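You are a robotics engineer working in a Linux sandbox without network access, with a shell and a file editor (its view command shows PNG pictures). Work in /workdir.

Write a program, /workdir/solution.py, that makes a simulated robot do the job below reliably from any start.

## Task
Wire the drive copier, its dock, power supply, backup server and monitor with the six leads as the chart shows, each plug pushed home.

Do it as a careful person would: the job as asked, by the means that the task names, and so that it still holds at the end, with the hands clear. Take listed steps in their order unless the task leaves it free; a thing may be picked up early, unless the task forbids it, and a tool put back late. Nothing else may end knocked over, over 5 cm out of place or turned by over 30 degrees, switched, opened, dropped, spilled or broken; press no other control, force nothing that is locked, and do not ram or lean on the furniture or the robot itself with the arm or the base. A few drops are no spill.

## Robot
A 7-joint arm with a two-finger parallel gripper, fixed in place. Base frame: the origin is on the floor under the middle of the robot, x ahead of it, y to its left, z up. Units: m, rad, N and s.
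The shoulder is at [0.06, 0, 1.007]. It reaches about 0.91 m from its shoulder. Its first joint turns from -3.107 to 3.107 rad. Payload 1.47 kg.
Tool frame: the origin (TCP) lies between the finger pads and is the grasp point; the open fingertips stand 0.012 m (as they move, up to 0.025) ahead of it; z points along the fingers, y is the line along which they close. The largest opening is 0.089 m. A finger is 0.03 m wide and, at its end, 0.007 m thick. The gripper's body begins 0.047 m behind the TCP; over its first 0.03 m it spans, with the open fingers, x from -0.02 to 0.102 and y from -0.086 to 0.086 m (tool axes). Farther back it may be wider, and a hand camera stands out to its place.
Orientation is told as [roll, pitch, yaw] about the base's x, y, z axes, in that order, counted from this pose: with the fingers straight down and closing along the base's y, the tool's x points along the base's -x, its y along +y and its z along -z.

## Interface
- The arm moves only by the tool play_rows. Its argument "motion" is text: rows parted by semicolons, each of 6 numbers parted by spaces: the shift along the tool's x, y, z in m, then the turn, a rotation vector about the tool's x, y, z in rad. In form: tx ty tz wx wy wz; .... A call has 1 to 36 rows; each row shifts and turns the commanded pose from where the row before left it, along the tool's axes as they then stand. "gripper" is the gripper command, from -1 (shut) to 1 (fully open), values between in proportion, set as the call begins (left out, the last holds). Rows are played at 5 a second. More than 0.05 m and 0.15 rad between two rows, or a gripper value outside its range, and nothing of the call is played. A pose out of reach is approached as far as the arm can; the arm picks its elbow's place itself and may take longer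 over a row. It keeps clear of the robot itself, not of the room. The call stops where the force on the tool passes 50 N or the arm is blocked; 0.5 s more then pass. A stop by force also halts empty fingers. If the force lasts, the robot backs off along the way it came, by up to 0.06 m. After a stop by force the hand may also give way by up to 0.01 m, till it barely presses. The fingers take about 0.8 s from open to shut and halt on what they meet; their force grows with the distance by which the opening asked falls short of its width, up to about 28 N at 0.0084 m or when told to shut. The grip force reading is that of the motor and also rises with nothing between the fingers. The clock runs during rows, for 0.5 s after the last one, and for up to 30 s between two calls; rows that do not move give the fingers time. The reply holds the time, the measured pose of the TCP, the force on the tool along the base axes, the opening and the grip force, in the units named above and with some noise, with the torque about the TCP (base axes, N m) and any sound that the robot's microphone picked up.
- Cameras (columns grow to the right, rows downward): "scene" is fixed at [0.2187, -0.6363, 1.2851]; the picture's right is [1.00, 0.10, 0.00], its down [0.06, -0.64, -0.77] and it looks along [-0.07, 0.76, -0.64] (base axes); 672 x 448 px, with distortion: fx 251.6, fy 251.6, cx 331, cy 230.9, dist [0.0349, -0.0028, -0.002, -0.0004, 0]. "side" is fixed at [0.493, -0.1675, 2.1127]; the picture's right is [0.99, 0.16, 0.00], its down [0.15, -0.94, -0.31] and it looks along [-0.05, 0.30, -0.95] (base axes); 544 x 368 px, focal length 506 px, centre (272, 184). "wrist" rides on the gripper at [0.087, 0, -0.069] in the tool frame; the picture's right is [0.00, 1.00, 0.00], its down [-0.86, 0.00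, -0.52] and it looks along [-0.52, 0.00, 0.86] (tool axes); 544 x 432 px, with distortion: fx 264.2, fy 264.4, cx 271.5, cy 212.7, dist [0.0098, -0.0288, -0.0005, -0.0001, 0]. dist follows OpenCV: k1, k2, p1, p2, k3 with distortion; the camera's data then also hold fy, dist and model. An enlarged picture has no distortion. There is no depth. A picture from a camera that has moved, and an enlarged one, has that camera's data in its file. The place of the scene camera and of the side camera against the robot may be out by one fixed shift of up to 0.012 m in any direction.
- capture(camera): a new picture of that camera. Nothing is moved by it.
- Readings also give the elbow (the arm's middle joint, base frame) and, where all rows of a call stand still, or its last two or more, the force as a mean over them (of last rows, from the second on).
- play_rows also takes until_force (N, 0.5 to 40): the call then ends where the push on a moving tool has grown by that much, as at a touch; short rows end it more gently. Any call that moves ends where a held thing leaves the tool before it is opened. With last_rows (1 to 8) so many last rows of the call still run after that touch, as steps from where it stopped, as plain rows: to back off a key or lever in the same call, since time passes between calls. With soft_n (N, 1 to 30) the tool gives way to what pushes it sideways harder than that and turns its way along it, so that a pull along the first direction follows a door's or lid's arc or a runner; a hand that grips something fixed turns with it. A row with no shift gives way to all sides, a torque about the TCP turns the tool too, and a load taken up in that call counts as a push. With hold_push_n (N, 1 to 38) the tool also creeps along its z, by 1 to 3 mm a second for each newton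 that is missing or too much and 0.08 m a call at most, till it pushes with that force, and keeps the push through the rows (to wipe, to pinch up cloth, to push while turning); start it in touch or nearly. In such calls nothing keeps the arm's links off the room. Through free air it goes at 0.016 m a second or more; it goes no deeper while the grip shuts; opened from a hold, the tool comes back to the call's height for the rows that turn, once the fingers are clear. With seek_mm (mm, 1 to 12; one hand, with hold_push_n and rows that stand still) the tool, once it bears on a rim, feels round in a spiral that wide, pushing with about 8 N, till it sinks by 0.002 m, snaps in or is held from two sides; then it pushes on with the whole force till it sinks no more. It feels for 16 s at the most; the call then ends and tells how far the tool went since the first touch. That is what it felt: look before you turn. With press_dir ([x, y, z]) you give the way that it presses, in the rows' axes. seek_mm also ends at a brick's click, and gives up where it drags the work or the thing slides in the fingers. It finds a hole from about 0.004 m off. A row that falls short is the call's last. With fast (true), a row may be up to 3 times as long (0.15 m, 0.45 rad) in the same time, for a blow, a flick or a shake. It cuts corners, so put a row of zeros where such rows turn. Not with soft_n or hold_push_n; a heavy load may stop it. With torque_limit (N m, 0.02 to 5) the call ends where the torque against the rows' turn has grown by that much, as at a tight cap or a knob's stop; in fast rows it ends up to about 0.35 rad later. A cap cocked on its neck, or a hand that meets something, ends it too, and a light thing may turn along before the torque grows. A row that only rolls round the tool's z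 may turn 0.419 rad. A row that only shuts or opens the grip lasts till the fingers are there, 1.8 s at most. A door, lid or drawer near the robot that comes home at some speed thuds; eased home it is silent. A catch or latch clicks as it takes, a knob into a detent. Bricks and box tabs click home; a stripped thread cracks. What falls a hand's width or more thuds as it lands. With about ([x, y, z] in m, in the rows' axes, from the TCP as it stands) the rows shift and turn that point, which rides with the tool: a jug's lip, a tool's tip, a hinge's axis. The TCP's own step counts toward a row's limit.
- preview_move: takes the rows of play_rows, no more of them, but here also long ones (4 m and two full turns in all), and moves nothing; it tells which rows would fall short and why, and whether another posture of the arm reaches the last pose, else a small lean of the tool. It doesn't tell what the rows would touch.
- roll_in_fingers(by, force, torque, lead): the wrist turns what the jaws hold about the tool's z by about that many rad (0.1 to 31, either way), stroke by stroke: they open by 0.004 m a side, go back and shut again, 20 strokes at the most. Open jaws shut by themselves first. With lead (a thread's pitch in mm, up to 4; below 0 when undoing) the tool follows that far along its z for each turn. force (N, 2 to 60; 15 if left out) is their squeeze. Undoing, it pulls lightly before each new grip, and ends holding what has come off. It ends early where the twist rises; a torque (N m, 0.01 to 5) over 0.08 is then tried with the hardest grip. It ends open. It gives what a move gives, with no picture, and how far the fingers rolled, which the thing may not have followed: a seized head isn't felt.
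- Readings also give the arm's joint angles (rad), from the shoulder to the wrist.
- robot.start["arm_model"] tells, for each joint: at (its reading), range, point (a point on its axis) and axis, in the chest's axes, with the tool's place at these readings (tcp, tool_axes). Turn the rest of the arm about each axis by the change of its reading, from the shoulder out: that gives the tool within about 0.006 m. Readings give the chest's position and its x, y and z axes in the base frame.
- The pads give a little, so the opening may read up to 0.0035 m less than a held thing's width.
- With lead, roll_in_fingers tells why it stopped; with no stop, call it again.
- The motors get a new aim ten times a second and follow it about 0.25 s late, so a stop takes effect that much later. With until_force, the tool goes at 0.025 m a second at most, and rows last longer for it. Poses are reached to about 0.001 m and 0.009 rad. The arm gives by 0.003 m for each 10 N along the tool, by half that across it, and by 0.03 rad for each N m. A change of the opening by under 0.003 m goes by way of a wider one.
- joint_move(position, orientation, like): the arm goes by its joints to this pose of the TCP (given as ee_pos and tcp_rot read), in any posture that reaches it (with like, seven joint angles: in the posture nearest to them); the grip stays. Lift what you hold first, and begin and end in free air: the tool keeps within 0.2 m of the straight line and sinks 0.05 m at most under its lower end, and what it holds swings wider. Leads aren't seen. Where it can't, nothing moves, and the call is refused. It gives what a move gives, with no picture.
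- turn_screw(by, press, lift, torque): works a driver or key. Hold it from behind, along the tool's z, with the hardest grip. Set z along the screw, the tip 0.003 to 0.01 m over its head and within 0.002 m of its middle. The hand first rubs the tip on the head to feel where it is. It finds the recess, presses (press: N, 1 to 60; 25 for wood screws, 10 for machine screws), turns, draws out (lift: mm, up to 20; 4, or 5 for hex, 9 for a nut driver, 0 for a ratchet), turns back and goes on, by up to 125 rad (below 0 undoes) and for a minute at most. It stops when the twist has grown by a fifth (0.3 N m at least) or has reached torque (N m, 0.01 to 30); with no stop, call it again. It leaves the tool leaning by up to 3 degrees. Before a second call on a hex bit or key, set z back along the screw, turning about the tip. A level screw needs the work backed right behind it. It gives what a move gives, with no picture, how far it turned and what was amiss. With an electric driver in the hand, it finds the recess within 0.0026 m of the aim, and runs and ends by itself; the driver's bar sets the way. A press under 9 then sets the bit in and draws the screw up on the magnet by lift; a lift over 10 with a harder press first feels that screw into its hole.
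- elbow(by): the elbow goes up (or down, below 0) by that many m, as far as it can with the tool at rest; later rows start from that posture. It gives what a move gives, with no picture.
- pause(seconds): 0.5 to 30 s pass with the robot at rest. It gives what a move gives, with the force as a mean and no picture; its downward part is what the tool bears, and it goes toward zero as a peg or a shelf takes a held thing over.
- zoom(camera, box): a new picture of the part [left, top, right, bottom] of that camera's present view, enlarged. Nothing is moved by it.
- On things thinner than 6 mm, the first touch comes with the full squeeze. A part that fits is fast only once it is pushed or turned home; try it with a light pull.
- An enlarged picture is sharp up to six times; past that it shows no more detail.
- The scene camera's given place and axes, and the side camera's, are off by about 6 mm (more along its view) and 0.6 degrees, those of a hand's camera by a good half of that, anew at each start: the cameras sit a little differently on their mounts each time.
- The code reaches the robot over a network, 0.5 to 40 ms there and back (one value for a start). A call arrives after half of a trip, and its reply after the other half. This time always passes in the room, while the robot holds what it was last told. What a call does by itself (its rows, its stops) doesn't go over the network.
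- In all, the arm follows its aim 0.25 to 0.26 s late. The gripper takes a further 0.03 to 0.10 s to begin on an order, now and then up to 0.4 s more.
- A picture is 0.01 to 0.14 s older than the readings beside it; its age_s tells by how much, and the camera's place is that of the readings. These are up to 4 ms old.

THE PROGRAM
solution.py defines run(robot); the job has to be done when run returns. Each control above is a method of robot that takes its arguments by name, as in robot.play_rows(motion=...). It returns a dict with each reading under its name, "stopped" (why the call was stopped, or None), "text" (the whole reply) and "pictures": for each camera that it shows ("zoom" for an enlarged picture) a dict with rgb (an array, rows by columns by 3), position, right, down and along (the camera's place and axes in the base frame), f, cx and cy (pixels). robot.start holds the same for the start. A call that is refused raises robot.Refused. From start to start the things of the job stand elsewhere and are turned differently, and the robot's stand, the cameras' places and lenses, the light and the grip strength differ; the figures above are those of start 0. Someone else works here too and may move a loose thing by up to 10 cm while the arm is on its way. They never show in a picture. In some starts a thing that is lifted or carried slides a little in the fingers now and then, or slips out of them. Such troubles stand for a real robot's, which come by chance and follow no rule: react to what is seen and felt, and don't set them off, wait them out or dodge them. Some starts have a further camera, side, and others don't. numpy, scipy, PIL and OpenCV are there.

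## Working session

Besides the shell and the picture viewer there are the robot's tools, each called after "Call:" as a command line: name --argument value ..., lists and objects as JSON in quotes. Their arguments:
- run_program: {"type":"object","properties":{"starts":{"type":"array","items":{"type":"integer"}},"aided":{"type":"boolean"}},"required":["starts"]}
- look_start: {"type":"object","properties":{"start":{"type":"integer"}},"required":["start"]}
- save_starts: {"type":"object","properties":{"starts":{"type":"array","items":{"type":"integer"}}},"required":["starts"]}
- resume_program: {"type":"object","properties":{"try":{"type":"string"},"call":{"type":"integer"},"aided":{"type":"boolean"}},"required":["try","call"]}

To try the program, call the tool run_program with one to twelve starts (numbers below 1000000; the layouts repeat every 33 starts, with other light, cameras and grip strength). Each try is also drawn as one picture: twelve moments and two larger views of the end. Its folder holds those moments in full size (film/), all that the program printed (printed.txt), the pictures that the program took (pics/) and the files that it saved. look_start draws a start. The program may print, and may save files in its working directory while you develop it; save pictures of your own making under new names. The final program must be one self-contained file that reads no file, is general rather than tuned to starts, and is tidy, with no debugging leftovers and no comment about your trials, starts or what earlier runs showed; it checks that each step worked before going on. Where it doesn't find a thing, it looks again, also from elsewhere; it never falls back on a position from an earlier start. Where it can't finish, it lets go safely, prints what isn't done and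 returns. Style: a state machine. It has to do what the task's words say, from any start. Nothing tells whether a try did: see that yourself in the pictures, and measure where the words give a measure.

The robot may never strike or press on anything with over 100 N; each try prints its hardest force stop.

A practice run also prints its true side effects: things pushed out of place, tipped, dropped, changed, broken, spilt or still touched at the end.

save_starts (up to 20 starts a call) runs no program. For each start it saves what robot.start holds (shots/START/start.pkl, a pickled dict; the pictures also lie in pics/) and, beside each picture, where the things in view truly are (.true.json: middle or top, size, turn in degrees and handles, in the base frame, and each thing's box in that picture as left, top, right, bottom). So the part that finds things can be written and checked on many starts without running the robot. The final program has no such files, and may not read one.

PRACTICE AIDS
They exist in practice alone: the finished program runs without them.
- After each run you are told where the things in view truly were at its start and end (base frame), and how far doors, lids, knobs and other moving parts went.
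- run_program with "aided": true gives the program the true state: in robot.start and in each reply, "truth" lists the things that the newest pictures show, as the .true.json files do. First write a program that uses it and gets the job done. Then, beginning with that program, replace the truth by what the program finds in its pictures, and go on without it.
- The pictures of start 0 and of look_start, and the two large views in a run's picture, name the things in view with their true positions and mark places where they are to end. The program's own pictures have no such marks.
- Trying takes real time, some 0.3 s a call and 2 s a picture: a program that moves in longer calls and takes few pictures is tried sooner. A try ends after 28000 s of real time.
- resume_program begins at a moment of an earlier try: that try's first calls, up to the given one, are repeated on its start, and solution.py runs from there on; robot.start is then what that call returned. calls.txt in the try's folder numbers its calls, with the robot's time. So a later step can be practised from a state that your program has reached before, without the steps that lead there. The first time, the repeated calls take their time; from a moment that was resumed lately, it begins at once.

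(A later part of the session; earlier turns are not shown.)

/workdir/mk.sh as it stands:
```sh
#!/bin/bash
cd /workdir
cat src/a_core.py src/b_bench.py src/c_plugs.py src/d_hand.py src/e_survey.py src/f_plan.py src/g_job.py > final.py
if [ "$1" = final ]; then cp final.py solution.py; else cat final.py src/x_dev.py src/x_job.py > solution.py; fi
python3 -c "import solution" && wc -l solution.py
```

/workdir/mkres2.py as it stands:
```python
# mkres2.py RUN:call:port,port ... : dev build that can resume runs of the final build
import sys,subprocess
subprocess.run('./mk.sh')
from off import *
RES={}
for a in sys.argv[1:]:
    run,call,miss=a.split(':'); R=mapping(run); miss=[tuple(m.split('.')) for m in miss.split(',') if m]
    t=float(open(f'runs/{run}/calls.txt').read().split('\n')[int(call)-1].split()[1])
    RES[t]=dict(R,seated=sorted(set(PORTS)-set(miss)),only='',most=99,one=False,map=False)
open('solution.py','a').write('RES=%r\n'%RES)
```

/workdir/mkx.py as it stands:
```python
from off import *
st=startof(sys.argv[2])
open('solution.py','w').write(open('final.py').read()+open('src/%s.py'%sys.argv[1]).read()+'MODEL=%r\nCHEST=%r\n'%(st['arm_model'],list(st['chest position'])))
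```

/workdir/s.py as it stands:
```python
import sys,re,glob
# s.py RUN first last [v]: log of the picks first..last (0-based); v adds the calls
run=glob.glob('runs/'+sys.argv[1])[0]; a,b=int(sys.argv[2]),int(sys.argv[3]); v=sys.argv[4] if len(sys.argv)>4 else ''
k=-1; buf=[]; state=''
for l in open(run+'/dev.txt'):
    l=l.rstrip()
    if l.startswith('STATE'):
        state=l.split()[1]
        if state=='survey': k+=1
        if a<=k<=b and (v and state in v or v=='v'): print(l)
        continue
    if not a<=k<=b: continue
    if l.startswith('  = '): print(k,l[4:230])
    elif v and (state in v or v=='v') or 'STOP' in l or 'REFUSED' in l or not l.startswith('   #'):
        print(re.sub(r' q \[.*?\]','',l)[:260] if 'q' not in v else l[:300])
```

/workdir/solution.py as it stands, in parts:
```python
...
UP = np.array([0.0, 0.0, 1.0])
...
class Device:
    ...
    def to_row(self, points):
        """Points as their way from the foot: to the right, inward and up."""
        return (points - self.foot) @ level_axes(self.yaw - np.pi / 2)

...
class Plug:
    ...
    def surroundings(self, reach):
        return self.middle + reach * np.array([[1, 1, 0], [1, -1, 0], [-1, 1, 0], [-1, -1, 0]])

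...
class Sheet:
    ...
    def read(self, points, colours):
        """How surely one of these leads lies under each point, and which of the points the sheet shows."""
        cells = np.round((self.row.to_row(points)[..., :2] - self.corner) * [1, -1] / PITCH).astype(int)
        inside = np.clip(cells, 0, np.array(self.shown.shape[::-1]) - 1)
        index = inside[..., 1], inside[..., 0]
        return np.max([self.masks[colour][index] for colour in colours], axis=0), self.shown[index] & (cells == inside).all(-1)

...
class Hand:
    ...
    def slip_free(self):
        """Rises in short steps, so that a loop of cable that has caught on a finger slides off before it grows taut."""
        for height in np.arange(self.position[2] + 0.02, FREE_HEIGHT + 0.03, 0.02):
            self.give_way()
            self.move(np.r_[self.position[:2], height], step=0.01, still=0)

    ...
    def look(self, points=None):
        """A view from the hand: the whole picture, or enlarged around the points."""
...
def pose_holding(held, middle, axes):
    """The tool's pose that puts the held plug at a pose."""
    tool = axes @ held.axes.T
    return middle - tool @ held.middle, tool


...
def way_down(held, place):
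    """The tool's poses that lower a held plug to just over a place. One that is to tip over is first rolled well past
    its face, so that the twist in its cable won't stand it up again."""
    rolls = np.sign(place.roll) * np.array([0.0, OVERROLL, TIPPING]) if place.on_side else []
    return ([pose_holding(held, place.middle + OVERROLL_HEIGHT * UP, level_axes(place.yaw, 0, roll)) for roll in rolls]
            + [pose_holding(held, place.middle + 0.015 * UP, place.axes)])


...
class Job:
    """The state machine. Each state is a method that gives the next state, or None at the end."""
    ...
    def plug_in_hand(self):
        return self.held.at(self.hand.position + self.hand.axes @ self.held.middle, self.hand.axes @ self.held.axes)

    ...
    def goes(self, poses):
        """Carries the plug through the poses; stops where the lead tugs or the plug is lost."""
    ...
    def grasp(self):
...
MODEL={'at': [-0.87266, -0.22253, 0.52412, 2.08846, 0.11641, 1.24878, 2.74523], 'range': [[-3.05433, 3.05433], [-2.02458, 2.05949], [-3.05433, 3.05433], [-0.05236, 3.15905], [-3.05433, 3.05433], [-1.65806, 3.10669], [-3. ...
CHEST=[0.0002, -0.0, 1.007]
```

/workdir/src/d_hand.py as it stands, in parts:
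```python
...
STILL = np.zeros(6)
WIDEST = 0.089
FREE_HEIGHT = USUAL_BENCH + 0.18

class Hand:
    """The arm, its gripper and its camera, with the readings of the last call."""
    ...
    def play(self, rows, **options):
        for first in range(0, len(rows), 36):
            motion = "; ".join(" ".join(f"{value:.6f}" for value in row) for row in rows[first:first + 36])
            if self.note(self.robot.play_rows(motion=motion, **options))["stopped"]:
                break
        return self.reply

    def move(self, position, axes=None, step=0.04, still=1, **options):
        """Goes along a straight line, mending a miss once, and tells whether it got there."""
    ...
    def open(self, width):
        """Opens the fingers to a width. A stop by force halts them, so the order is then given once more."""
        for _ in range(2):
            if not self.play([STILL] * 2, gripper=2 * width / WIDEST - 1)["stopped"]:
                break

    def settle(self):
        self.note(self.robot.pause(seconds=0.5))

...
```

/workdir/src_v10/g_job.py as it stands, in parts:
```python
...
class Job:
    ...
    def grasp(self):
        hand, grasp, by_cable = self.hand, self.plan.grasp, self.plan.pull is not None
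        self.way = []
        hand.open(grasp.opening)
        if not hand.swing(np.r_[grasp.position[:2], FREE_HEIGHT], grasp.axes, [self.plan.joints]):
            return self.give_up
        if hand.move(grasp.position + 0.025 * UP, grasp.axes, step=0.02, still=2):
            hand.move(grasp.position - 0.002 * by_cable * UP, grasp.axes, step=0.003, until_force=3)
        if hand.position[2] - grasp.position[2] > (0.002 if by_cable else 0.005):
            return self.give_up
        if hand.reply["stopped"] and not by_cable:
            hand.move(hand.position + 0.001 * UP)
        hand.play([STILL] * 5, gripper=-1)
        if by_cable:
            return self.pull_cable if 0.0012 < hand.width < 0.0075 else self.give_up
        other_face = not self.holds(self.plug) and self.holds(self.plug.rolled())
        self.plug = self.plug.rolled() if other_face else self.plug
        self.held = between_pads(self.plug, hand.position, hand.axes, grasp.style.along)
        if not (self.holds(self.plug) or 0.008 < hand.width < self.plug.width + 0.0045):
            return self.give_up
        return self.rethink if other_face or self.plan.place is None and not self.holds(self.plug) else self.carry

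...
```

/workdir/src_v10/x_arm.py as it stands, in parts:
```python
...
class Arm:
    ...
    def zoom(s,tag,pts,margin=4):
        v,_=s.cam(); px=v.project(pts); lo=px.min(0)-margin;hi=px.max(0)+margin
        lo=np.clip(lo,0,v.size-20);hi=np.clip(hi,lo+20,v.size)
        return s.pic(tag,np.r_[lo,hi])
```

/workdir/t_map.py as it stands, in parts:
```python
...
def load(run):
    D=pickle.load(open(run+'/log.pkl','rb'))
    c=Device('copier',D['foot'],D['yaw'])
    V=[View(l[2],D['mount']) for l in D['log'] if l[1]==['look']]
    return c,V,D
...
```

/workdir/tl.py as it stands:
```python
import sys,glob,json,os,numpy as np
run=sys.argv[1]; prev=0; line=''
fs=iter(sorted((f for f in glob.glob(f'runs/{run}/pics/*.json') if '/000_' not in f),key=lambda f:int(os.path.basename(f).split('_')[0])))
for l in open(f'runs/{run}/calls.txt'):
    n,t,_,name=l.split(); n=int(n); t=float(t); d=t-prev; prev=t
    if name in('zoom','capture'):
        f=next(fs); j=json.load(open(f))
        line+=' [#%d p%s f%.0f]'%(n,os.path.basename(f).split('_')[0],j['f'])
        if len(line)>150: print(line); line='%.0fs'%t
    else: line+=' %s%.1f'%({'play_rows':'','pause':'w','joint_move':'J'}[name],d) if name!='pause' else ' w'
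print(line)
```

View /workdir/v/a.png

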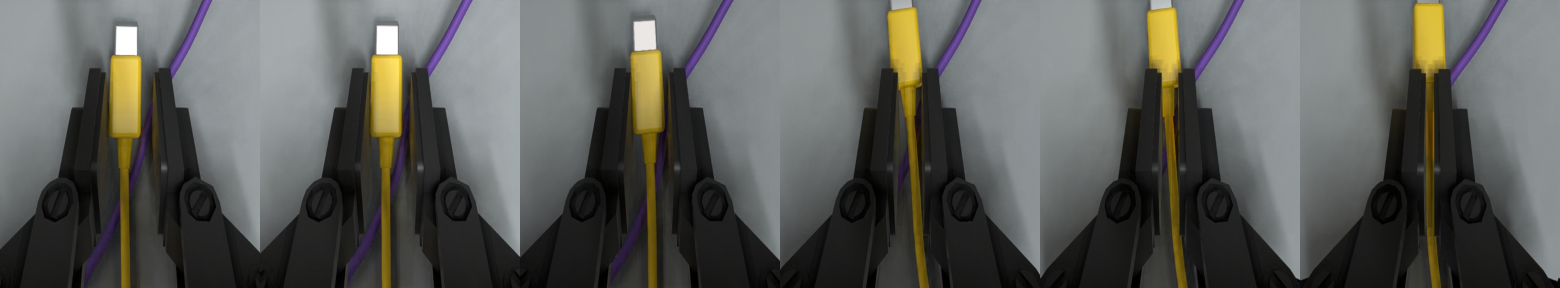

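```bash
cd /workdir && python3 - <<'E'
p='src/d_hand.py'
s=open(p).read()
old="""    def settle(self):
"""
new="""    def squeeze(self):
        \"\"\"Shuts the fingers. Till they meet something firm they go in small steps, so as not to strike a cable in the way.\"\"\"
        for width in np.arange(self.width - GRIP_STEP, 0.006, -GRIP_STEP):
            if self.play([STILL] * 2, gripper=2 * width / WIDEST - 1)["stopped"]:
                return
            if self.width > width + 0.003:
                break
        self.play([STILL] * 5, gripper=-1)

    def settle(self):
"""
assert s.count(old)==1
s=s.replace(old,new).replace("WIDEST = 0.089\n","WIDEST, GRIP_STEP = 0.089, 0.0035\n")
open(p,'w').write(s)
p='src/g_job.py'
s=open(p).read()
assert s.count("hand.play([STILL] * 5, gripper=-1)")==2
s=s.replace("hand.play([STILL] * 5, gripper=-1)","hand.squeeze()")
open(p,'w').write(s)
E
./mk.sh final
cat > src/x_f1.py <<'E'


np.set_printoptions(suppress=True,linewidth=200,precision=4)
def show(tag,r):
    print('==',tag,r['force'],r['width'],r['grip_force'],r['stopped'] or '')
def run(robot):
    st=dict(robot.start); st['pictures']=robot.capture(camera='wrist')['pictures']; st['arm_model']=MODEL; st['chest position']=CHEST; robot.start=st
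    hand=Hand(robot); p,a=hand.position,hand.axes
    p=p+SIDE*a[:,1]; hand.move(p,a)
    hand.move(p-(0.025+DEEP)*UP,a,step=0.003,until_force=3); show('fine %s'%hand.position,hand.reply)
    if hand.reply['stopped']: hand.move(hand.position+0.001*UP)
    note=hand.note
    def spy(r): show('',r); return note(r)
    hand.note=spy
    hand.squeeze()
E
python3 mkx.py x_f1 041_start233; echo "SIDE,DEEP=-0.002,0.001" >> solution.py
```

```text
1788 solution.py
```

Call:
resume_program --try "041_start233" --call 692

```text
start 233: the program ran to its end; ended at 1119 s after 9 calls; force stops 0; side effects: dr yellow lead a is still touched; dr purple lead is still touched; picture: runs/044_start233/film.png
truly, at the start (base frame, m): red lead middle [0.413, 0.266, 0.742]; red plug middle [0.278, 0.321, 0.745], turned 81.0 degrees; red plug middle [0.286, 0.373, 0.745], turned 81.0 degrees; green lead middle [0.243, 0.212, 0.742]; green plug middle [0.14, 0.337, 0.745], turned 30.0 degrees; green plug middle [0.185, 0.363, 0.745], turned 30.0 degrees; white lead middle [0.691, 0.067, 0.763]; white plug middle [0.623, 0.055, 0.746], turned 80.0 degrees; white plug middle [0.633, 0.106, 0.746], turned 80.0 degrees; black lead middle [0.488, 0.027, 0.743]; black plug middle [0.407, 0.09, 0.746], turned 38.0 degrees; black plug middle [0.448, 0.122, 0.746], turned 38.0 degrees; yellow lead middle [0.788, -0.097, 0.743]; yellow plug middle [0.686, -0.035, 0.746], turned 46.0 degrees; yellow plug middle [0.722, 0.002, 0.746], turned 46.0 degrees; purple lead middle [0.727, -0.234, 0.743]
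truly, at the end (base frame, m): red lead middle [0.443, 0.278, 0.753]; red plug middle [0.324, 0.472, 0.773], turned -43.0 degrees; red plug middle [0.593, 0.204, 0.774], turned -45.0 degrees; green lead middle [0.243, 0.212, 0.742]; green plug middle [0.14, 0.337, 0.745], turned 30.0 degrees; green plug middle [0.185, 0.363, 0.745], turned 30.0 degrees; white lead middle [0.403, 0.37, 0.771]; white plug middle [0.395, 0.402, 0.773], turned -134.0 degrees; white plug middle [0.457, 0.34, 0.774], turned -46.0 degrees; black lead middle [0.46, 0.201, 0.757]; black plug middle [0.495, 0.302, 0.774], turned -45.0 degrees; black plug middle [0.558, 0.239, 0.773], turned -45.0 degrees; yellow lead middle [0.723, -0.102, 0.751]; yellow plug middle [0.631, -0.027, 0.749], turned 23.0 degrees; yellow plug middle [0.778, 0.021, 0.774], turned -45.0 degrees; purple lead middle [0.705, -0.069, 0.753]
== fine [ 0.6404 -0.0491  0.7687] [0.1, -0.2, 0.6] 0.0251 0.1 stopped in row 11: the force on the tool changed by as much as was asked; the commanded pose now lies on the row's line, as far along as the tool got
==  [1.9, 0.6, 0.5] 0.0212 0.8 
==  [0.4, 0.3, 0.5] 0.0187 0.9 
==  [0.5, 0.2, 1.1] 0.0155 2.9 
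==  [-0.5, 1.0, 0.5] 0.0156 12.9 
==  [0.2, 0.3, 0.9] 0.0153 24.1
```

```bash
cd /workdir && python3 mkx.py x_f1 041_start233; echo "SIDE,DEEP=0.0,-0.001" >> solution.py
```

```text
(no output)
```

Call:
resume_program --try "041_start233" --call 692

```text
start 233: the program ran to its end; ended at 1118 s after 9 calls; force stops 0; side effects: dr yellow lead a is still touched; dr yellow lead is still touched; picture: runs/045_start233/film.png
truly, at the start (base frame, m): red lead middle [0.413, 0.266, 0.742]; red plug middle [0.278, 0.321, 0.745], turned 81.0 degrees; red plug middle [0.286, 0.373, 0.745], turned 81.0 degrees; green lead middle [0.243, 0.212, 0.742]; green plug middle [0.14, 0.337, 0.745], turned 30.0 degrees; green plug middle [0.185, 0.363, 0.745], turned 30.0 degrees; white lead middle [0.691, 0.067, 0.763]; white plug middle [0.623, 0.055, 0.746], turned 80.0 degrees; white plug middle [0.633, 0.106, 0.746], turned 80.0 degrees; black lead middle [0.488, 0.027, 0.743]; black plug middle [0.407, 0.09, 0.746], turned 38.0 degrees; black plug middle [0.448, 0.122, 0.746], turned 38.0 degrees; yellow lead middle [0.788, -0.097, 0.743]; yellow plug middle [0.686, -0.035, 0.746], turned 46.0 degrees; yellow plug middle [0.722, 0.002, 0.746], turned 46.0 degrees; purple lead middle [0.727, -0.234, 0.743]
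truly, at the end (base frame, m): red lead middle [0.443, 0.278, 0.753]; red plug middle [0.324, 0.472, 0.773], turned -43.0 degrees; red plug middle [0.593, 0.204, 0.774], turned -45.0 degrees; green lead middle [0.243, 0.212, 0.742]; green plug middle [0.14, 0.337, 0.745], turned 30.0 degrees; green plug middle [0.185, 0.363, 0.745], turned 30.0 degrees; white lead middle [0.403, 0.37, 0.771]; white plug middle [0.395, 0.402, 0.773], turned -134.0 degrees; white plug middle [0.457, 0.34, 0.774], turned -46.0 degrees; black lead middle [0.46, 0.201, 0.757]; black plug middle [0.495, 0.302, 0.774], turned -45.0 degrees; black plug middle [0.558, 0.239, 0.773], turned -45.0 degrees; yellow lead middle [0.714, -0.099, 0.751]; yellow plug middle [0.631, -0.017, 0.751], turned 21.0 degrees; yellow plug middle [0.778, 0.021, 0.774], turned -45.0 degrees; purple lead middle [0.708, -0.071, 0.754]
== fine [ 0.6413 -0.0481  0.7707] [0.0, 0.6, -0.3] 0.0248 0.2 
==  [-0.1, -0.1, -0.3] 0.0211 0.1 
==  [1.5, 0.0, 0.0] 0.0184 1.5 
==  [0.2, 1.3, 0.0] 0.0162 4.0 
==  [0.1, -1.7, 4.3] 0.0103 0.1 
==  [0.1, -0.5, 3.3] 0.0068 0.4 
==  [0.5, -0.5, 2.7] 0.0001 19.3
```

```bash
cd /workdir && ./mk.sh final; cat > seq2.py <<'E'
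# first close view of each inspection in a final-build run
import sys,glob,cv2,numpy as np,os,json
run=sys.argv[1]; size=int(sys.argv[2]); t0,t1=float(sys.argv[3]),float(sys.argv[4])
fs=iter(sorted((f for f in glob.glob(f'runs/{run}/pics/*.json') if '/000_' not in f),key=lambda f:int(os.path.basename(f).split('_')[0])))
ims=[];prev=0
for l in open(f'runs/{run}/calls.txt'):
    n,t,_,name=l.split()
    if name in('zoom','capture'):
        f=next(fs); j=json.load(open(f))
        if 495<prev<520 and j['f']>560 and t0<float(t)<t1:
            im=cv2.imread(f[:-4]+'png'); s=size/max(im.shape[:2]); im=cv2.resize(im,None,fx=s,fy=s,interpolation=cv2.INTER_AREA)
            c=np.zeros((size,size,3),np.uint8); c[:im.shape[0],:im.shape[1]]=im
            cv2.putText(c,f'#{n} {float(t):.0f}s',(3,14),0,0.45,(0,255,255),1); ims.append(c)
        prev=j['f']
cols=1560//size
while len(ims)%cols: ims.append(np.zeros_like(ims[0]))
cv2.imwrite(sys.argv[5],np.vstack([np.hstack(ims[i:i+cols]) for i in range(0,len(ims),cols)]))
E
python3 seq2.py 041_start225 173 70 9999 v/a.png; python3 seq2.py 041_start222 173 70 9999 v/b.png
```

```text
1788 solution.pyTraceback (most recent call last):
  File "/workdir/seq2.py", line 17, in <module>
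    cv2.imwrite(sys.argv[5],np.vstack([np.hstack(ims[i:i+cols]) for i in range(0,len(ims),cols)]))
                            ~~~~~~~~~^^^^^^^^^^^^^^^^^^^^^^^^^^^^^^^^^^^^^^^^^^^^^^^^^^^^^^^^^^^^
    return _nx.concatenate(arrs, 0, dtype=dtype, casting=casting)
           ~~~~~~~~~~~~~~~^^^^^^^^^^^^^^^^^^^^^^^^^^^^^^^^^^^^^^^
ValueError: need at least one array to concatenate
```

View /workdir/v/a.png

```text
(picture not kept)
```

View /workdir/v/b.png

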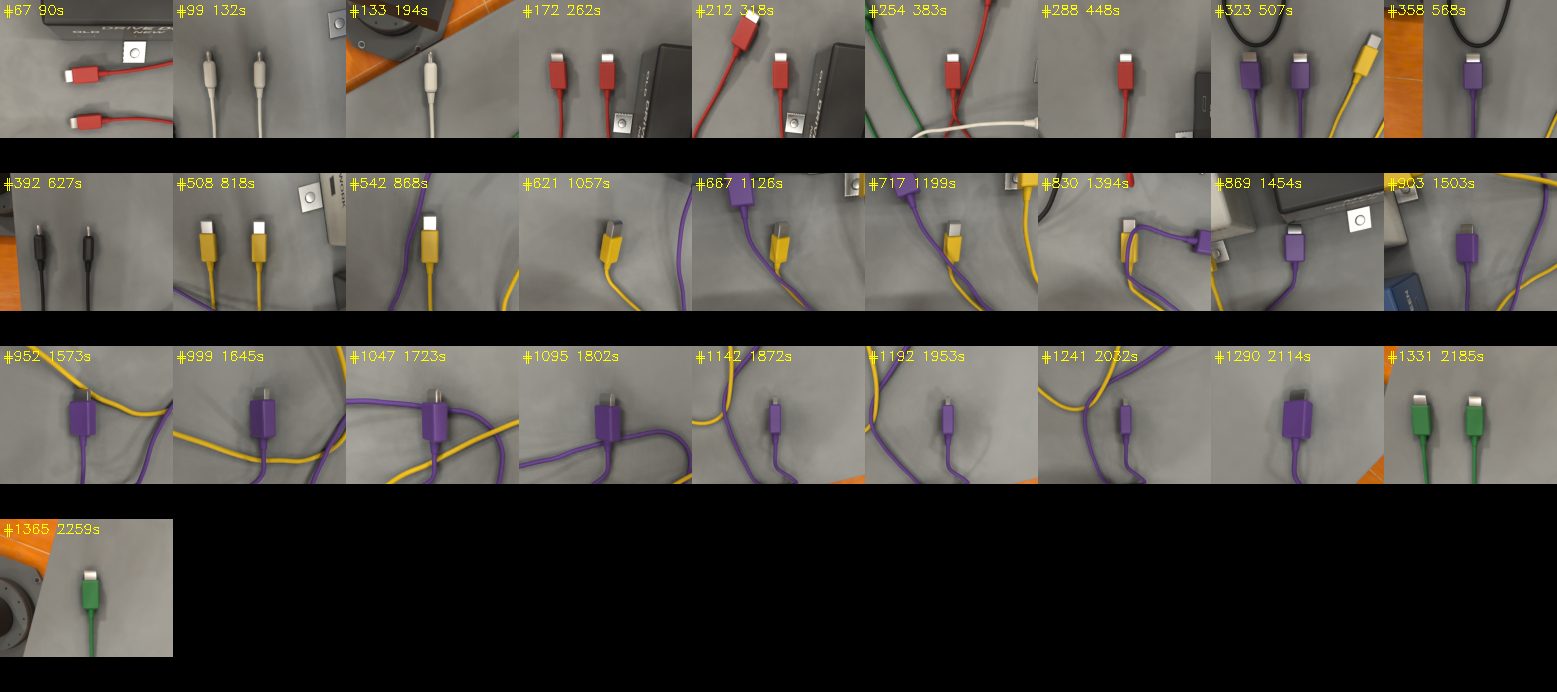

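```bash
cd /workdir && python3 tl.py 041_start225 | sed -n 3,4p | cut -c1-250; python3 - <<'E'
s=open('seq2.py').read()
s=s.replace("if 495<prev<520 and j['f']>560","if abs(prev/base-1)<0.03 and j['f']>1.1*base")
s=s.replace("ims=[];prev=0","ims=[];prev=0;import collections;base=collections.Counter(round(json.load(open(f))['f']) for f in glob.glob(f'runs/{run}/pics/*zoom.json')).most_common(1)[0][0]")
open('seq2.py','w').write(s)
E
python3 seq2.py 041_start225 173 70 9999 v/a.png
```

```text
60s 2.7 J1.5 w [#56 p067 f494] [#57 p068 f493] J3.0 w [#60 p072 f489] [#61 p073 f492] J6.9 1.1 w [#65 p078 f590] 1.0 J3.1 0.9 w [#70 p084 f872] 2.3 0.9 J2.3 2.3 2.5 1.9 1.4 2.2 7.4 2.8 w [#82 p100 f624]
111s 1.5 3.7 1.1 2.3 1.1 J1.7 w [#90 p110 f491] [#91 p111 f494] J3.0 w [#94 p114 f494] [#95 p115 f493] J7.2 1.3 w [#99 p120 f591] 1.0 J1.8 0.9 w [#104 p125 f872]
```

View /workdir/v/a.png

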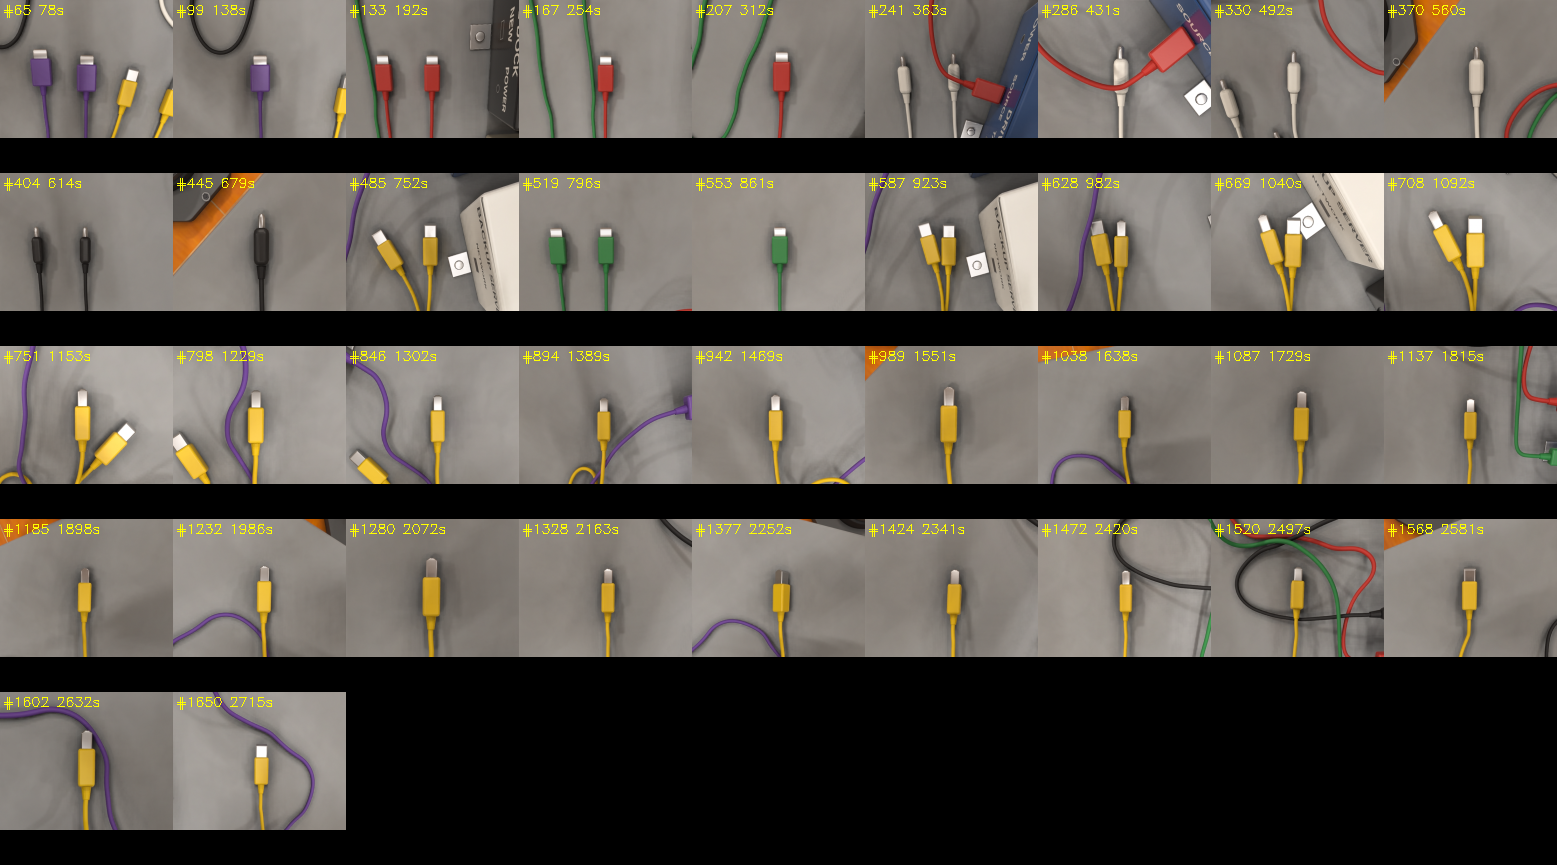

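```bash
cd /workdir && sed -n 925,945p runs/041_start225/calls.txt | tr '\n' ';'; echo; grep -n "CHART = " -A8 src/b_bench.py; sed -n 1,140p src/c_plugs.py
```

```text
925 1450.8 s pause;926 1451.9 s play_rows;927 1452.9 s pause;928 1453.8 s play_rows;929 1454.8 s pause;930 1456.0 s play_rows;931 1458.7 s joint_move;932 1459.7 s pause;933 1459.7 s zoom;934 1459.8 s zoom;935 1462.2 s joint_move;936 1463.2 s pause;937 1463.2 s zoom;938 1463.4 s zoom;939 1467.3 s joint_move;940 1468.4 s play_rows;941 1469.4 s pause;942 1469.4 s zoom;943 1470.4 s play_rows;944 1471.8 s joint_move;945 1472.8 s play_rows;


# ---------------------------------------------------------------- the leads and their plugs

# The chart: each lead's two sockets, the left one first.
CHART = {
    "red": (("dock", "OLD"), ("copier", "SOURCE")),
    "green": (("dock", "NEW"), ("copier", "TARGET")),
    "white": (("dock", "POWER"), ("supply", "DOCK")),
    "black": (("supply", "COPIER"), ("copier", "POWER")),
    "yellow": (("copier", "NETWORK"), ("server", "NETWORK")),
    "purple": (("copier", "SCREEN"), ("monitor", "SCREEN")),
}
HUES = {"red": (2, 22), "yellow": (60, 30), "green": (138, 42), "purple": (283, 41)}

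# Each kind of plug: its body's width, height and rounding, and the length of its metal tip.
PLUGS = {"usb": (0.017, 0.011, 0.0015, 0.009), "barrel": (0.012, 0.012, 0.0036, 0.010),
         "network": (0.015, 0.013, 0.0015, 0.013), "video": (0.021, 0.011, 0.0015, 0.009)}
HALF_BODY, CABLE = 0.014, 0.004
BENCH_EDGE, BENCH_ENDS = -0.29, (-0.595, 0.565)
PITCH = 0.001

# How far a plug may be from where it is expected, in its own axes: shifts, then turns.
SKETCHED = np.array([0.004, 0.004, 0.0005, 0.02, 0.02, 0.20])
LYING = np.array([0.004, 0.004, 0.002, 0.06, 0.10, 0.15])
PROPPED = np.array([0.004, 0.004, 0.004, 0.25, 0.20, 0.15])
SLIDING = np.array([0.004, 0.0007, 0.004, 0.01, 0.12, 0.015])
SEATED = np.array([0.003, 0.001, 0.0005, 0.03, 0.08, 0.12])


def other_leads(colour):
    return [other for other in CHART if other != colour]


def ramp(values, low, high):
    return np.clip((values - low) / (high - low), 0, 1)


def tint(rgb, colour):
    """How saturated the pixels are in a lead's hue."""
    hue, saturation, value = cv2.split(cv2.cvtColor(rgb.astype(np.float32), cv2.COLOR_RGB2HSV))
    middle, spread = HUES[colour]
    return saturation * value / (value + 15) * ramp(np.abs((hue - middle + 180) % 360 - 180), spread, 0.6 * spread)


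def tinted(rgb, colour):
    """How surely the pixels belong to a coloured lead, with the bench at 150. A face paled by glare counts inside its rim."""
    strength = tint(rgb, colour)
    strong, pale = ramp(strength, 0.12, 0.26), ramp(strength, 0.07, 0.13) * (rgb.max(2) > 140)
    return np.maximum(strong, np.minimum(pale, cv2.morphologyEx(strong, cv2.MORPH_CLOSE, np.ones((23, 23)))))


class Plug:
    """A plug's body: its middle and its axes (toward the tip, to the left, up)."""

    def __init__(self, colour, middle, axes):
        self.colour, self.middle, self.axes, self.fit = colour, middle, axes, 0.0
        device, label = CHART[colour][0]
        self.width, self.height, self.rounding, self.tip = PLUGS[DEVICES[device][3][label][0]]

    @property
    def on_side(self):
        return self.height > self.width

    @property
    def is_square(self):
        return self.height == self.width

    @property
    def yaw(self):
        return yaw_of(self.axes[:, 0])

    @property
    def pitch(self):
        return np.arcsin(self.axes[2, 0])

    @property
    def roll(self):
        return np.arctan2(self.axes[2, 1], self.axes[2, 2])

    def at(self, middle, axes):
        """The same plug at another pose."""
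        moved = copy(self)
        moved.middle, moved.axes = middle, axes
        return moved

    def rolled(self):
        """The same plug with its width and height exchanged."""
        other = copy(self)
        other.width, other.height = self.height, self.width
        return other

    def upright(self):
        """The same pose, told by the face that is nearest to the top."""
        quarters = round(self.roll / (np.pi / 2))
        return (self.rolled() if quarters % 2 else self).at(self.middle, self.axes @ turn([-quarters * np.pi / 2, 0, 0]))

    def resting_height(self, axes):
        """How high the middle is when the plug touches the bench at this attitude."""
        return -min((self.hull() @ axes[2]).min(), (HALF_BODY + self.tip) * axes[2, 0] - 0.002)

    def hull(self):
        """Points on the rounded body, in its own axes."""
        signs = np.array(list(product((-1, 0, 1), repeat=3)), float)
        corners = signs[signs.all(1)] * ([HALF_BODY, self.width / 2, self.height / 2] - np.full(3, self.rounding))
        bulges = [self.rounding * s / np.linalg.norm(s) for s in signs if s.any()]
        return (corners[:, None] + bulges).reshape(-1, 3)

    def surroundings(self, reach):
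        return self.middle + reach * np.array([[1, 1, 0], [1, -1, 0], [-1, 1, 0], [-1, -1, 0]])

    def outline(self, view):
        """Points along the body's outline in a view (in its own axes), with the outward directions in the picture."""
        hull = self.hull()
        pixels = view.project(self.middle + hull @ self.axes.T).astype(np.float32)
        order = cv2.convexHull(pixels, returnPoints=False)[:, 0]
        order = np.r_[order, order[0]]
        steps = np.diff(pixels[order], axis=0)
        lengths = np.maximum(np.linalg.norm(steps, axis=1), 1e-6)
        run = np.r_[0, np.cumsum(lengths)]
        marks = (np.arange(80) + 0.5) / 80 * run[-1]
        points = np.array([np.interp(marks, run, values) for values in hull[order].T]).T
        edges = np.searchsorted(run, marks) - 1
        return points, (steps[:, ::-1] * [1, -1] / lengths[:, None])[edges]

    def contrast(self, view):
        """A picture that is higher on this plug than around it."""
        if self.colour in HUES:
            return 2 * tint(view.rgb, self.colour)
        if self.colour == "white":
            return np.log(view.rgb.min(2).astype(np.float32) + 10)
        return -0.7 * np.log(view.rgb.max(2).astype(np.float32) + 10)

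    def edges(self, view, image, reach):
        """The outline's points that have an edge within reach: point, outward direction, the edge's pixel."""
        size = view.pixel_size(self.middle)
        points, normals = self.outline(view)
        pixels = view.project(self.middle + points @ self.axes.T)
        parts = np.linspace(-1, 1, 61)
        probes = pixels[:, None] + parts[:, None] * (reach / size + 1) * normals[:, None]
```

```bash
cd /workdir && cat > src/x_tip.py <<'E'
def _lay(self):
    hand, place = self.hand, self.plan.place
    def snap(tag,p=None):
        p=p or self.plug_in_hand(); hand.settle(); hand.look(p.surroundings(0.05)); out('  = snap',tag,len(_LOG)-1,'torque',hand.reply['ft_torque'],'w',hand.width)
    out('  = tip roll %.0f lift %.1f'%(np.degrees(place.roll),1e3*(place.middle[2]-self.row.foot[2])))
    for k,pose in enumerate(way_down(self.held, place)):
        self.goes([pose])
        if k==1: snap('over')
    hand.move(*pose_holding(self.held, place.middle + 0.0005 * UP, place.axes), step=0.003, until_force=3)
    snap('down')
    self.tips[place.colour] += place.on_side
    self.rests[place.colour].append(place.middle)
    hand.open(max(hand.width + 0.008, self.plan.grasp.opening)); snap('open',place)
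    if abs(hand.axes[2, 1]) > 0.3:
        hand.move(hand.position - 0.035 * hand.axes[:, 2], step=0.005, still=0)
    snap('back',place)
    hand.move(hand.position + 0.06 * UP, step=0.015, still=0); snap('up',place)
    hand.slip_free()
    return self.survey
_lay.__name__='lay_down'
Job.lay_down=_lay
E
export OMP_NUM_THREADS=1 OPENBLAS_NUM_THREADS=1; python3 mkres2.py 041_start225:930:copier.NETWORK,server.NETWORK && cat src/x_tip.py >> solution.py && echo "for _R in RES.values(): _R.update(only='y',most=4,one=True)" >> solution.py && python3 -c "import solution"; cat t_show.py
```

```text
1897 solution.py
import pickle,sys,cv2,numpy as np
ims=[]
for a in sys.argv[1:]:
    run,ks=a.split(':'); L=pickle.load(open('runs/%s/log.pkl'%run,'rb'))['log']
    for k in ks.split(','):
        im=cv2.imdecode(L[int(k)][2]['rgb'],1)[...,::-1]; s=min(420/im.shape[1],380/im.shape[0]); im=cv2.resize(im,None,fx=s,fy=s)
        c=np.zeros((380,420,3),np.uint8); c[:im.shape[0],:im.shape[1]]=im; cv2.putText(c,run[-3:]+':'+k,(5,20),0,0.6,(0,255,255),2); ims.append(c)
while len(ims)%3: ims.append(0*ims[0])
cv2.imwrite('v/a.png',np.vstack([np.hstack(ims[i:i+3]) for i in range(0,len(ims),3)]))
```

Call:
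resume_program --try "041_start225" --call 930

```text
start 225: the program ran to its end; ended at 1591 s after 91 calls; force stops 0; side effects: none; picture: runs/046_start225/film.png
truly, at the start (base frame, m): red lead middle [0.336, 0.487, 0.742]; red plug middle [0.209, 0.588, 0.745], turned 43.0 degrees; red plug middle [0.247, 0.623, 0.745], turned 42.0 degrees; green lead middle [0.191, 0.545, 0.742]; green plug middle [0.057, 0.635, 0.745], turned 47.0 degrees; green plug middle [0.092, 0.673, 0.745], turned 47.0 degrees; white lead middle [0.54, 0.361, 0.743]; white plug middle [0.44, 0.383, 0.746], turned 65.0 degrees; white plug middle [0.462, 0.429, 0.746], turned 62.0 degrees; black lead middle [0.425, 0.23, 0.743]; black plug middle [0.347, 0.297, 0.746], turned 34.0 degrees; black plug middle [0.39, 0.326, 0.746], turned 34.0 degrees; yellow lead middle [0.676, 0.155, 0.744]; yellow plug middle [0.594, 0.241, 0.746], turned 33.0 degrees; yellow plug middle [0.637, 0.269, 0.746], turned 30.0 degrees; purple lead middle [0.626, 0.114, 0.744]
truly, at the end (base frame, m): red lead middle [0.301, 0.525, 0.755]; red plug middle [0.218, 0.72, 0.774], turned -45.0 degrees; red plug middle [0.486, 0.452, 0.773], turned -47.0 degrees; green lead middle [0.316, 0.49, 0.77]; green plug middle [0.253, 0.685, 0.775], turned -45.0 degrees; green plug middle [0.522, 0.416, 0.773], turned -45.0 degrees; white lead middle [0.256, 0.547, 0.758]; white plug middle [0.289, 0.65, 0.774], turned -45.0 degrees; white plug middle [0.351, 0.587, 0.774], turned -45.0 degrees; black lead middle [0.356, 0.447, 0.756]; black plug middle [0.389, 0.549, 0.773], turned -45.0 degrees; black plug middle [0.452, 0.487, 0.774], turned -45.0 degrees; yellow lead middle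 [0.535, 0.34, 0.757]; yellow plug middle [0.436, 0.315, 0.75], turned 74.0 degrees; yellow plug middle [0.559, 0.382, 0.774], turned 135.0 degrees; purple lead middle [0.604, 0.185, 0.755]
11  0yC.
```

```bash
cd /workdir; ls -d runs/04[4-9]*; grep -v "^   #" runs/046_start225/dev.txt | cut -c1-200; tail -3 solution.py | cut -c1-200
```

```text
runs/044_start233
runs/045_start233
runs/046_start225
STATE survey #1 pic 1 real 1
  = loose y(40 -123)64/0.86 | y(284 -99)-76/0.82
STATE choose #9 pic 5 real 10
  = chose yellow (283.9 -99.2 7.0) yaw -76 pitch 0 roll -0 fit 0.82 ('server', 'NETWORK')
STATE inspect #9 pic 5 real 10
  = by_body limit 4.3 tangle 1.00 False 0s
  = plug yellow (283.6 -99.2 6.9) yaw -76 pitch -0 roll 0 fit 0.79 
  = plan tilt 15 skew 0 roll 0 flip 1 along 0 open 15 cost 0.3 pull at (247 -107) by (-74 -31)
STATE grasp #23 pic 8 real 24
STATE pull_cable #32 pic 8 real 39
STATE survey #48 pic 8 real 62
  = loose y(213 -148)-130/0.96 | y(12 -151)111/0.84
STATE choose #56 pic 12 real 71
  = chose yellow (213.3 -148.3 7.0) yaw -130 pitch -0 roll 1 fit 0.96 ('copier', 'NETWORK')
STATE inspect #56 pic 12 real 71
  = plug yellow (213.4 -148.5 6.6) yaw -130 pitch 1 roll 1 fit 0.87 
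  = plan tilt 45 skew 0 roll 0 flip 0 along -10 open 25 cost 0.0 direct
STATE grasp #70 pic 15 real 86
STATE carry #81 pic 15 real 101
STATE align #84 pic 15 real 125
  = inhand vs held: d (1.6 0.0 -2.8) pitch 0.4 fit 0.96 w 15.2
STATE push #88 pic 16 real 141
  = nose (-0.5 0.6 -0.7) -> release
STATE release #89 pic 16 real 157
STORY 11  0yC 1yp+
_lay.__name__='lay_down'
Job.lay_down=_lay
for _R in RES.values(): _R.update(only='y',most=4,one=True)
```

```bash
cd /workdir && cat >> solution.py <<'E'
def _np(self,colour):
    p=min(self.loose[colour],key=lambda p:np.linalg.norm(self.row.to_row(p.middle)[:2]-[0.04,-0.123])); return p,('copier','NETWORK')
Job.next_plug=_np
for _R in RES.values(): _R.update(most=3)
E
python3 -c "import solution"
```

```text
(no output)
```

Call:
resume_program --try "041_start225" --call 930

```text
start 225: the program ran to its end; ended at 1768 s after 211 calls; force stops 0; side effects: none; picture: runs/047_start225/film.png
truly, at the start (base frame, m): red lead middle [0.336, 0.487, 0.742]; red plug middle [0.209, 0.588, 0.745], turned 43.0 degrees; red plug middle [0.247, 0.623, 0.745], turned 42.0 degrees; green lead middle [0.191, 0.545, 0.742]; green plug middle [0.057, 0.635, 0.745], turned 47.0 degrees; green plug middle [0.092, 0.673, 0.745], turned 47.0 degrees; white lead middle [0.54, 0.361, 0.743]; white plug middle [0.44, 0.383, 0.746], turned 65.0 degrees; white plug middle [0.462, 0.429, 0.746], turned 62.0 degrees; black lead middle [0.425, 0.23, 0.743]; black plug middle [0.347, 0.297, 0.746], turned 34.0 degrees; black plug middle [0.39, 0.326, 0.746], turned 34.0 degrees; yellow lead middle [0.676, 0.155, 0.744]; yellow plug middle [0.594, 0.241, 0.746], turned 33.0 degrees; yellow plug middle [0.637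, 0.269, 0.746], turned 30.0 degrees; purple lead middle [0.626, 0.114, 0.744]
truly, at the end (base frame, m): red lead middle [0.301, 0.525, 0.755]; red plug middle [0.218, 0.72, 0.774], turned -45.0 degrees; red plug middle [0.486, 0.452, 0.773], turned -47.0 degrees; green lead middle [0.316, 0.49, 0.77]; green plug middle [0.253, 0.685, 0.775], turned -45.0 degrees; green plug middle [0.522, 0.416, 0.773], turned -45.0 degrees; white lead middle [0.256, 0.547, 0.758]; white plug middle [0.289, 0.65, 0.774], turned -45.0 degrees; white plug middle [0.351, 0.587, 0.774], turned -45.0 degrees; black lead middle [0.356, 0.447, 0.756]; black plug middle [0.389, 0.549, 0.773], turned -45.0 degrees; black plug middle [0.452, 0.487, 0.774], turned -45.0 degrees; yellow lead middle [0.545, 0.283, 0.758]; yellow plug middle [0.418, 0.301, 0.748], turned 162.0 degrees; yellow plug middle [0.63, 0.187, 0.746], turned 36.0 degrees; purple lead middle [0.601, 0.187, 0.755]
10  0yT 1yT 2yT 3y
```

```bash
cd /workdir; grep -v "^   #" runs/047_start225/dev.txt | grep -v "^STATE" | cut -c1-200
```

```text
  = loose y(40 -123)64/0.86 | y(284 -99)-76/0.81
  = chose yellow (39.8 -123.1 7.0) yaw 64 pitch 0 roll 0 fit 0.86 ('copier', 'NETWORK')
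  = plug yellow (40.8 -123.3 7.8) yaw 64 pitch 1 roll 3 fit 0.92 side 
  = plan tilt 15 skew 0 roll 0 flip 1 along 0 open 24 cost 1.7 via yellow (85.0 -220.0 17.3) yaw 150 pitch 0 roll 50 fit 0.92 side
  = tip roll 50 lift 17.3
  = snap over 8 torque [0.03, 0.0, 0.0] w 0.0134
  = snap down 9 torque [0.02, 0.0, -0.03] w 0.0129
  = snap open 10 torque [-0.02, -0.02, 0.0] w 0.024
  = snap back 11 torque [0.05, 0.0, 0.01] w 0.024
  = snap up 12 torque [-0.01, -0.04, 0.02] w 0.024
  = loose y(266 -102)-84/1.00 | y(94 -227)139/0.93
  = chose yellow (93.9 -227.4 7.0) yaw 139 pitch -0 roll -0 fit 0.93 ('copier', 'NETWORK')
  = plug yellow (94.6 -226.8 7.8) yaw 139 pitch 1 roll 2 fit 0.93 side 
  = plan tilt 0 skew 0 roll 0 flip 0 along 0 open 23 cost 0.4 via yellow (205.0 -220.0 16.9) yaw -150 pitch 0 roll 50 fit 0.93 side
  = tip roll 50 lift 16.9
  = snap over 20 torque [-0.02, 0.0, 0.02] w 0.0131
  = snap down 21 torque [0.01, -0.01, 0.01] w 0.0131
  = snap open 22 torque [0.0, -0.03, -0.02] w 0.0231
  = snap back 23 torque [-0.02, 0.02, 0.01] w 0.0231
  = snap up 24 torque [-0.01, -0.01, -0.01] w 0.0231
  = loose y(266 -102)-83/1.00 | y(217 -215)-163/0.98
  = chose yellow (216.8 -215.1 7.0) yaw -163 pitch -0 roll -0 fit 0.98 ('copier', 'NETWORK')
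  = plug yellow (216.6 -215.2 8.5) yaw -164 pitch 1 roll -4 fit 0.88 side 
  = plan tilt 0 skew 0 roll 0 flip 0 along 7 open 24 cost 0.5 via yellow (10.0 -175.0 17.4) yaw 120 pitch 0 roll -50 fit 0.88 side
  = tip roll -50 lift 17.4
  = snap over 32 torque [0.0, 0.02, 0.0] w 0.0131
  = snap down 33 torque [0.01, 0.03, 0.01] w 0.0131
  = snap open 34 torque [0.04, 0.02, 0.0] w 0.024
  = snap back 35 torque [0.02, -0.05, 0.02] w 0.024
  = snap up 36 torque [0.02, -0.01, 0.0] w 0.024
  = loose y(236 -100)-99/0.99 | y(8 -169)117/0.81
  = chose yellow (8.3 -168.5 7.0) yaw 117 pitch -0 roll -0 fit 0.81 ('copier', 'NETWORK')
  = plug yellow (9.5 -168.4 8.2) yaw 116 pitch -1 roll -1 fit 0.92 side 
  = plan tilt 0 skew 0 roll 0 flip 0 along 0 open 23 cost 1.4 via yellow (-20.0 -115.0 17.0) yaw 60 pitch 0 roll -50 fit 0.92 side
STORY 10  0yT 1yT 2yT 3y
```

```bash
cd /workdir && python3 - <<'E'
import pickle,cv2,numpy as np
L=pickle.load(open('runs/047_start225/log.pkl','rb'))['log']
rows=[]
for ks in ([5,8,9,10,11,12],[17,20,21,22,23,24],[29,32,33,34,35,36]):
    r=[]
    for k in ks:
        im=cv2.imdecode(L[k][2]['rgb'],1)[...,::-1]; s=min(260/im.shape[1],260/im.shape[0]); im=cv2.resize(im,None,fx=s,fy=s,interpolation=cv2.INTER_AREA)
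        c=np.zeros((260,260,3),np.uint8); c[:im.shape[0],:im.shape[1]]=im; cv2.putText(c,str(k),(5,20),0,0.6,(0,255,255),2); r.append(c)
    rows.append(np.hstack(r))
r=[]
for k in (2,14,26,38):
    im=cv2.imdecode(L[k][2]['rgb'],1)[...,::-1]; s=min(390/im.shape[1],330/im.shape[0]); im=cv2.resize(im,None,fx=s,fy=s,interpolation=cv2.INTER_AREA)
    c=np.zeros((330,390,3),np.uint8); c[:im.shape[0],:im.shape[1]]=im; cv2.putText(c,str(k),(5,20),0,0.6,(0,255,255),2); r.append(c)
rows.append(np.hstack(r))
cv2.imwrite('v/a.png',np.vstack(rows))
E
```

```text
(no output)
```

View /workdir/v/a.png

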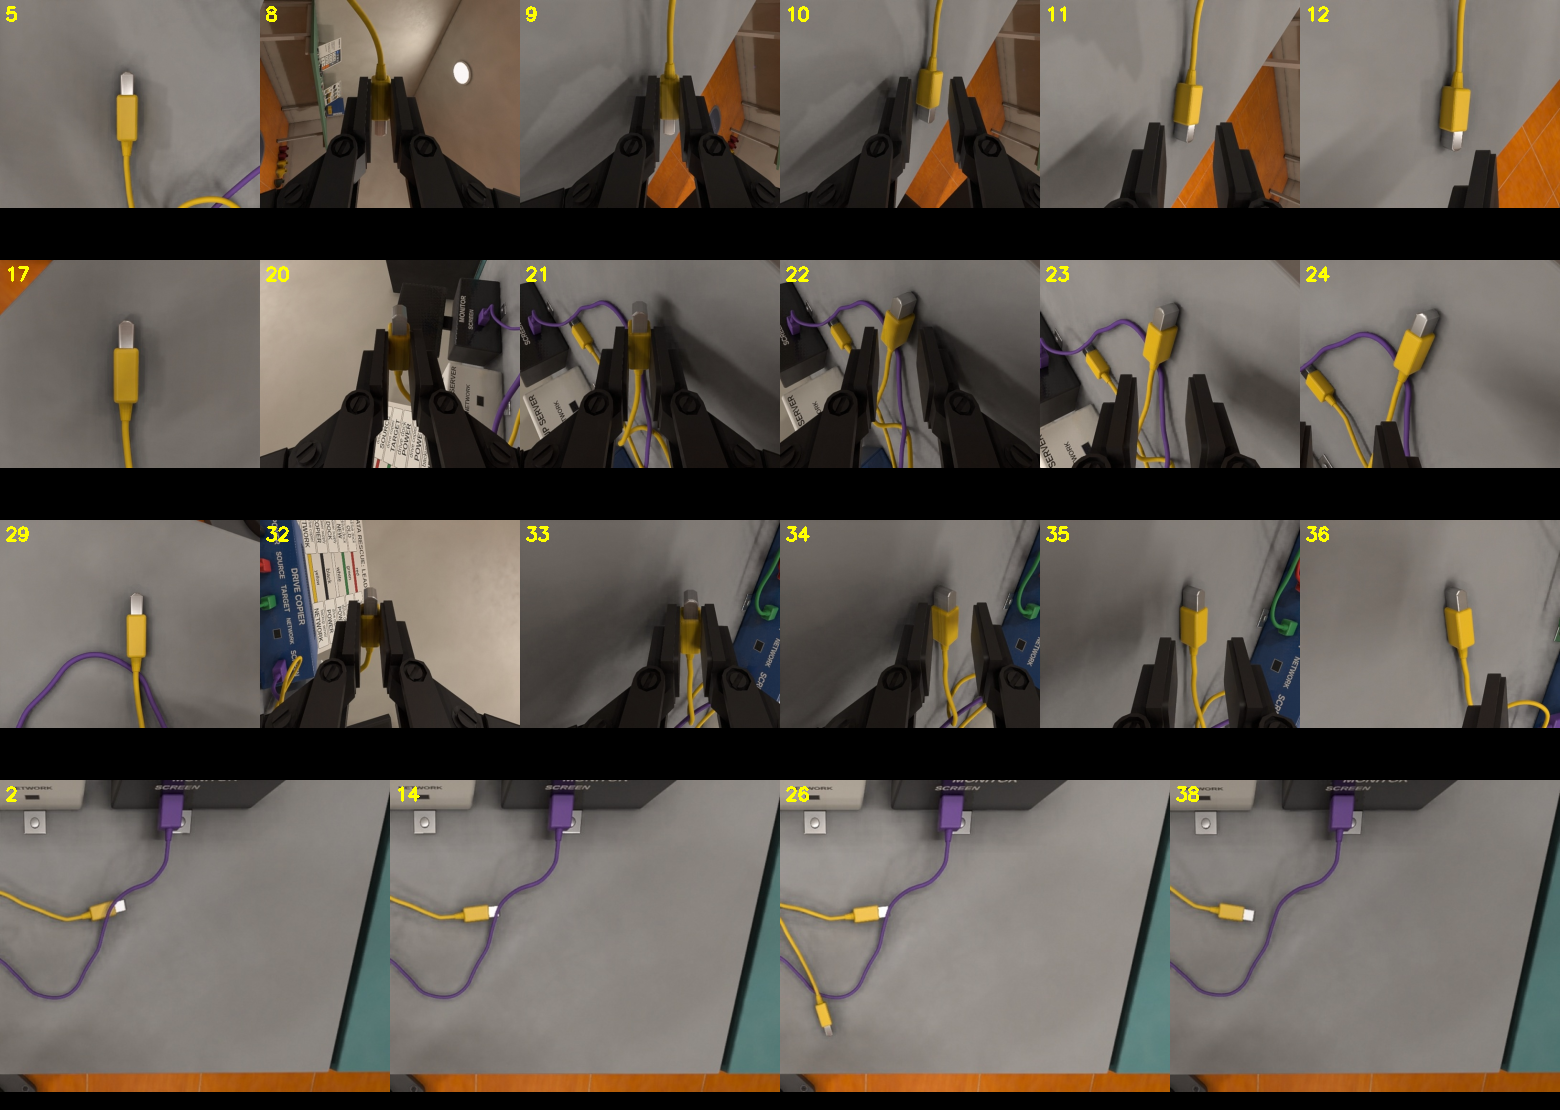

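```bash
cd /workdir && export OMP_NUM_THREADS=1 OPENBLAS_NUM_THREADS=1; python3 mkres2.py 041_start225:930:copier.NETWORK,server.NETWORK && echo "for _R in RES.values(): _R.update(only='y',most=8,one=False)" >> solution.py && python3 -c "import solution"
```

```text
1897 solution.py
```

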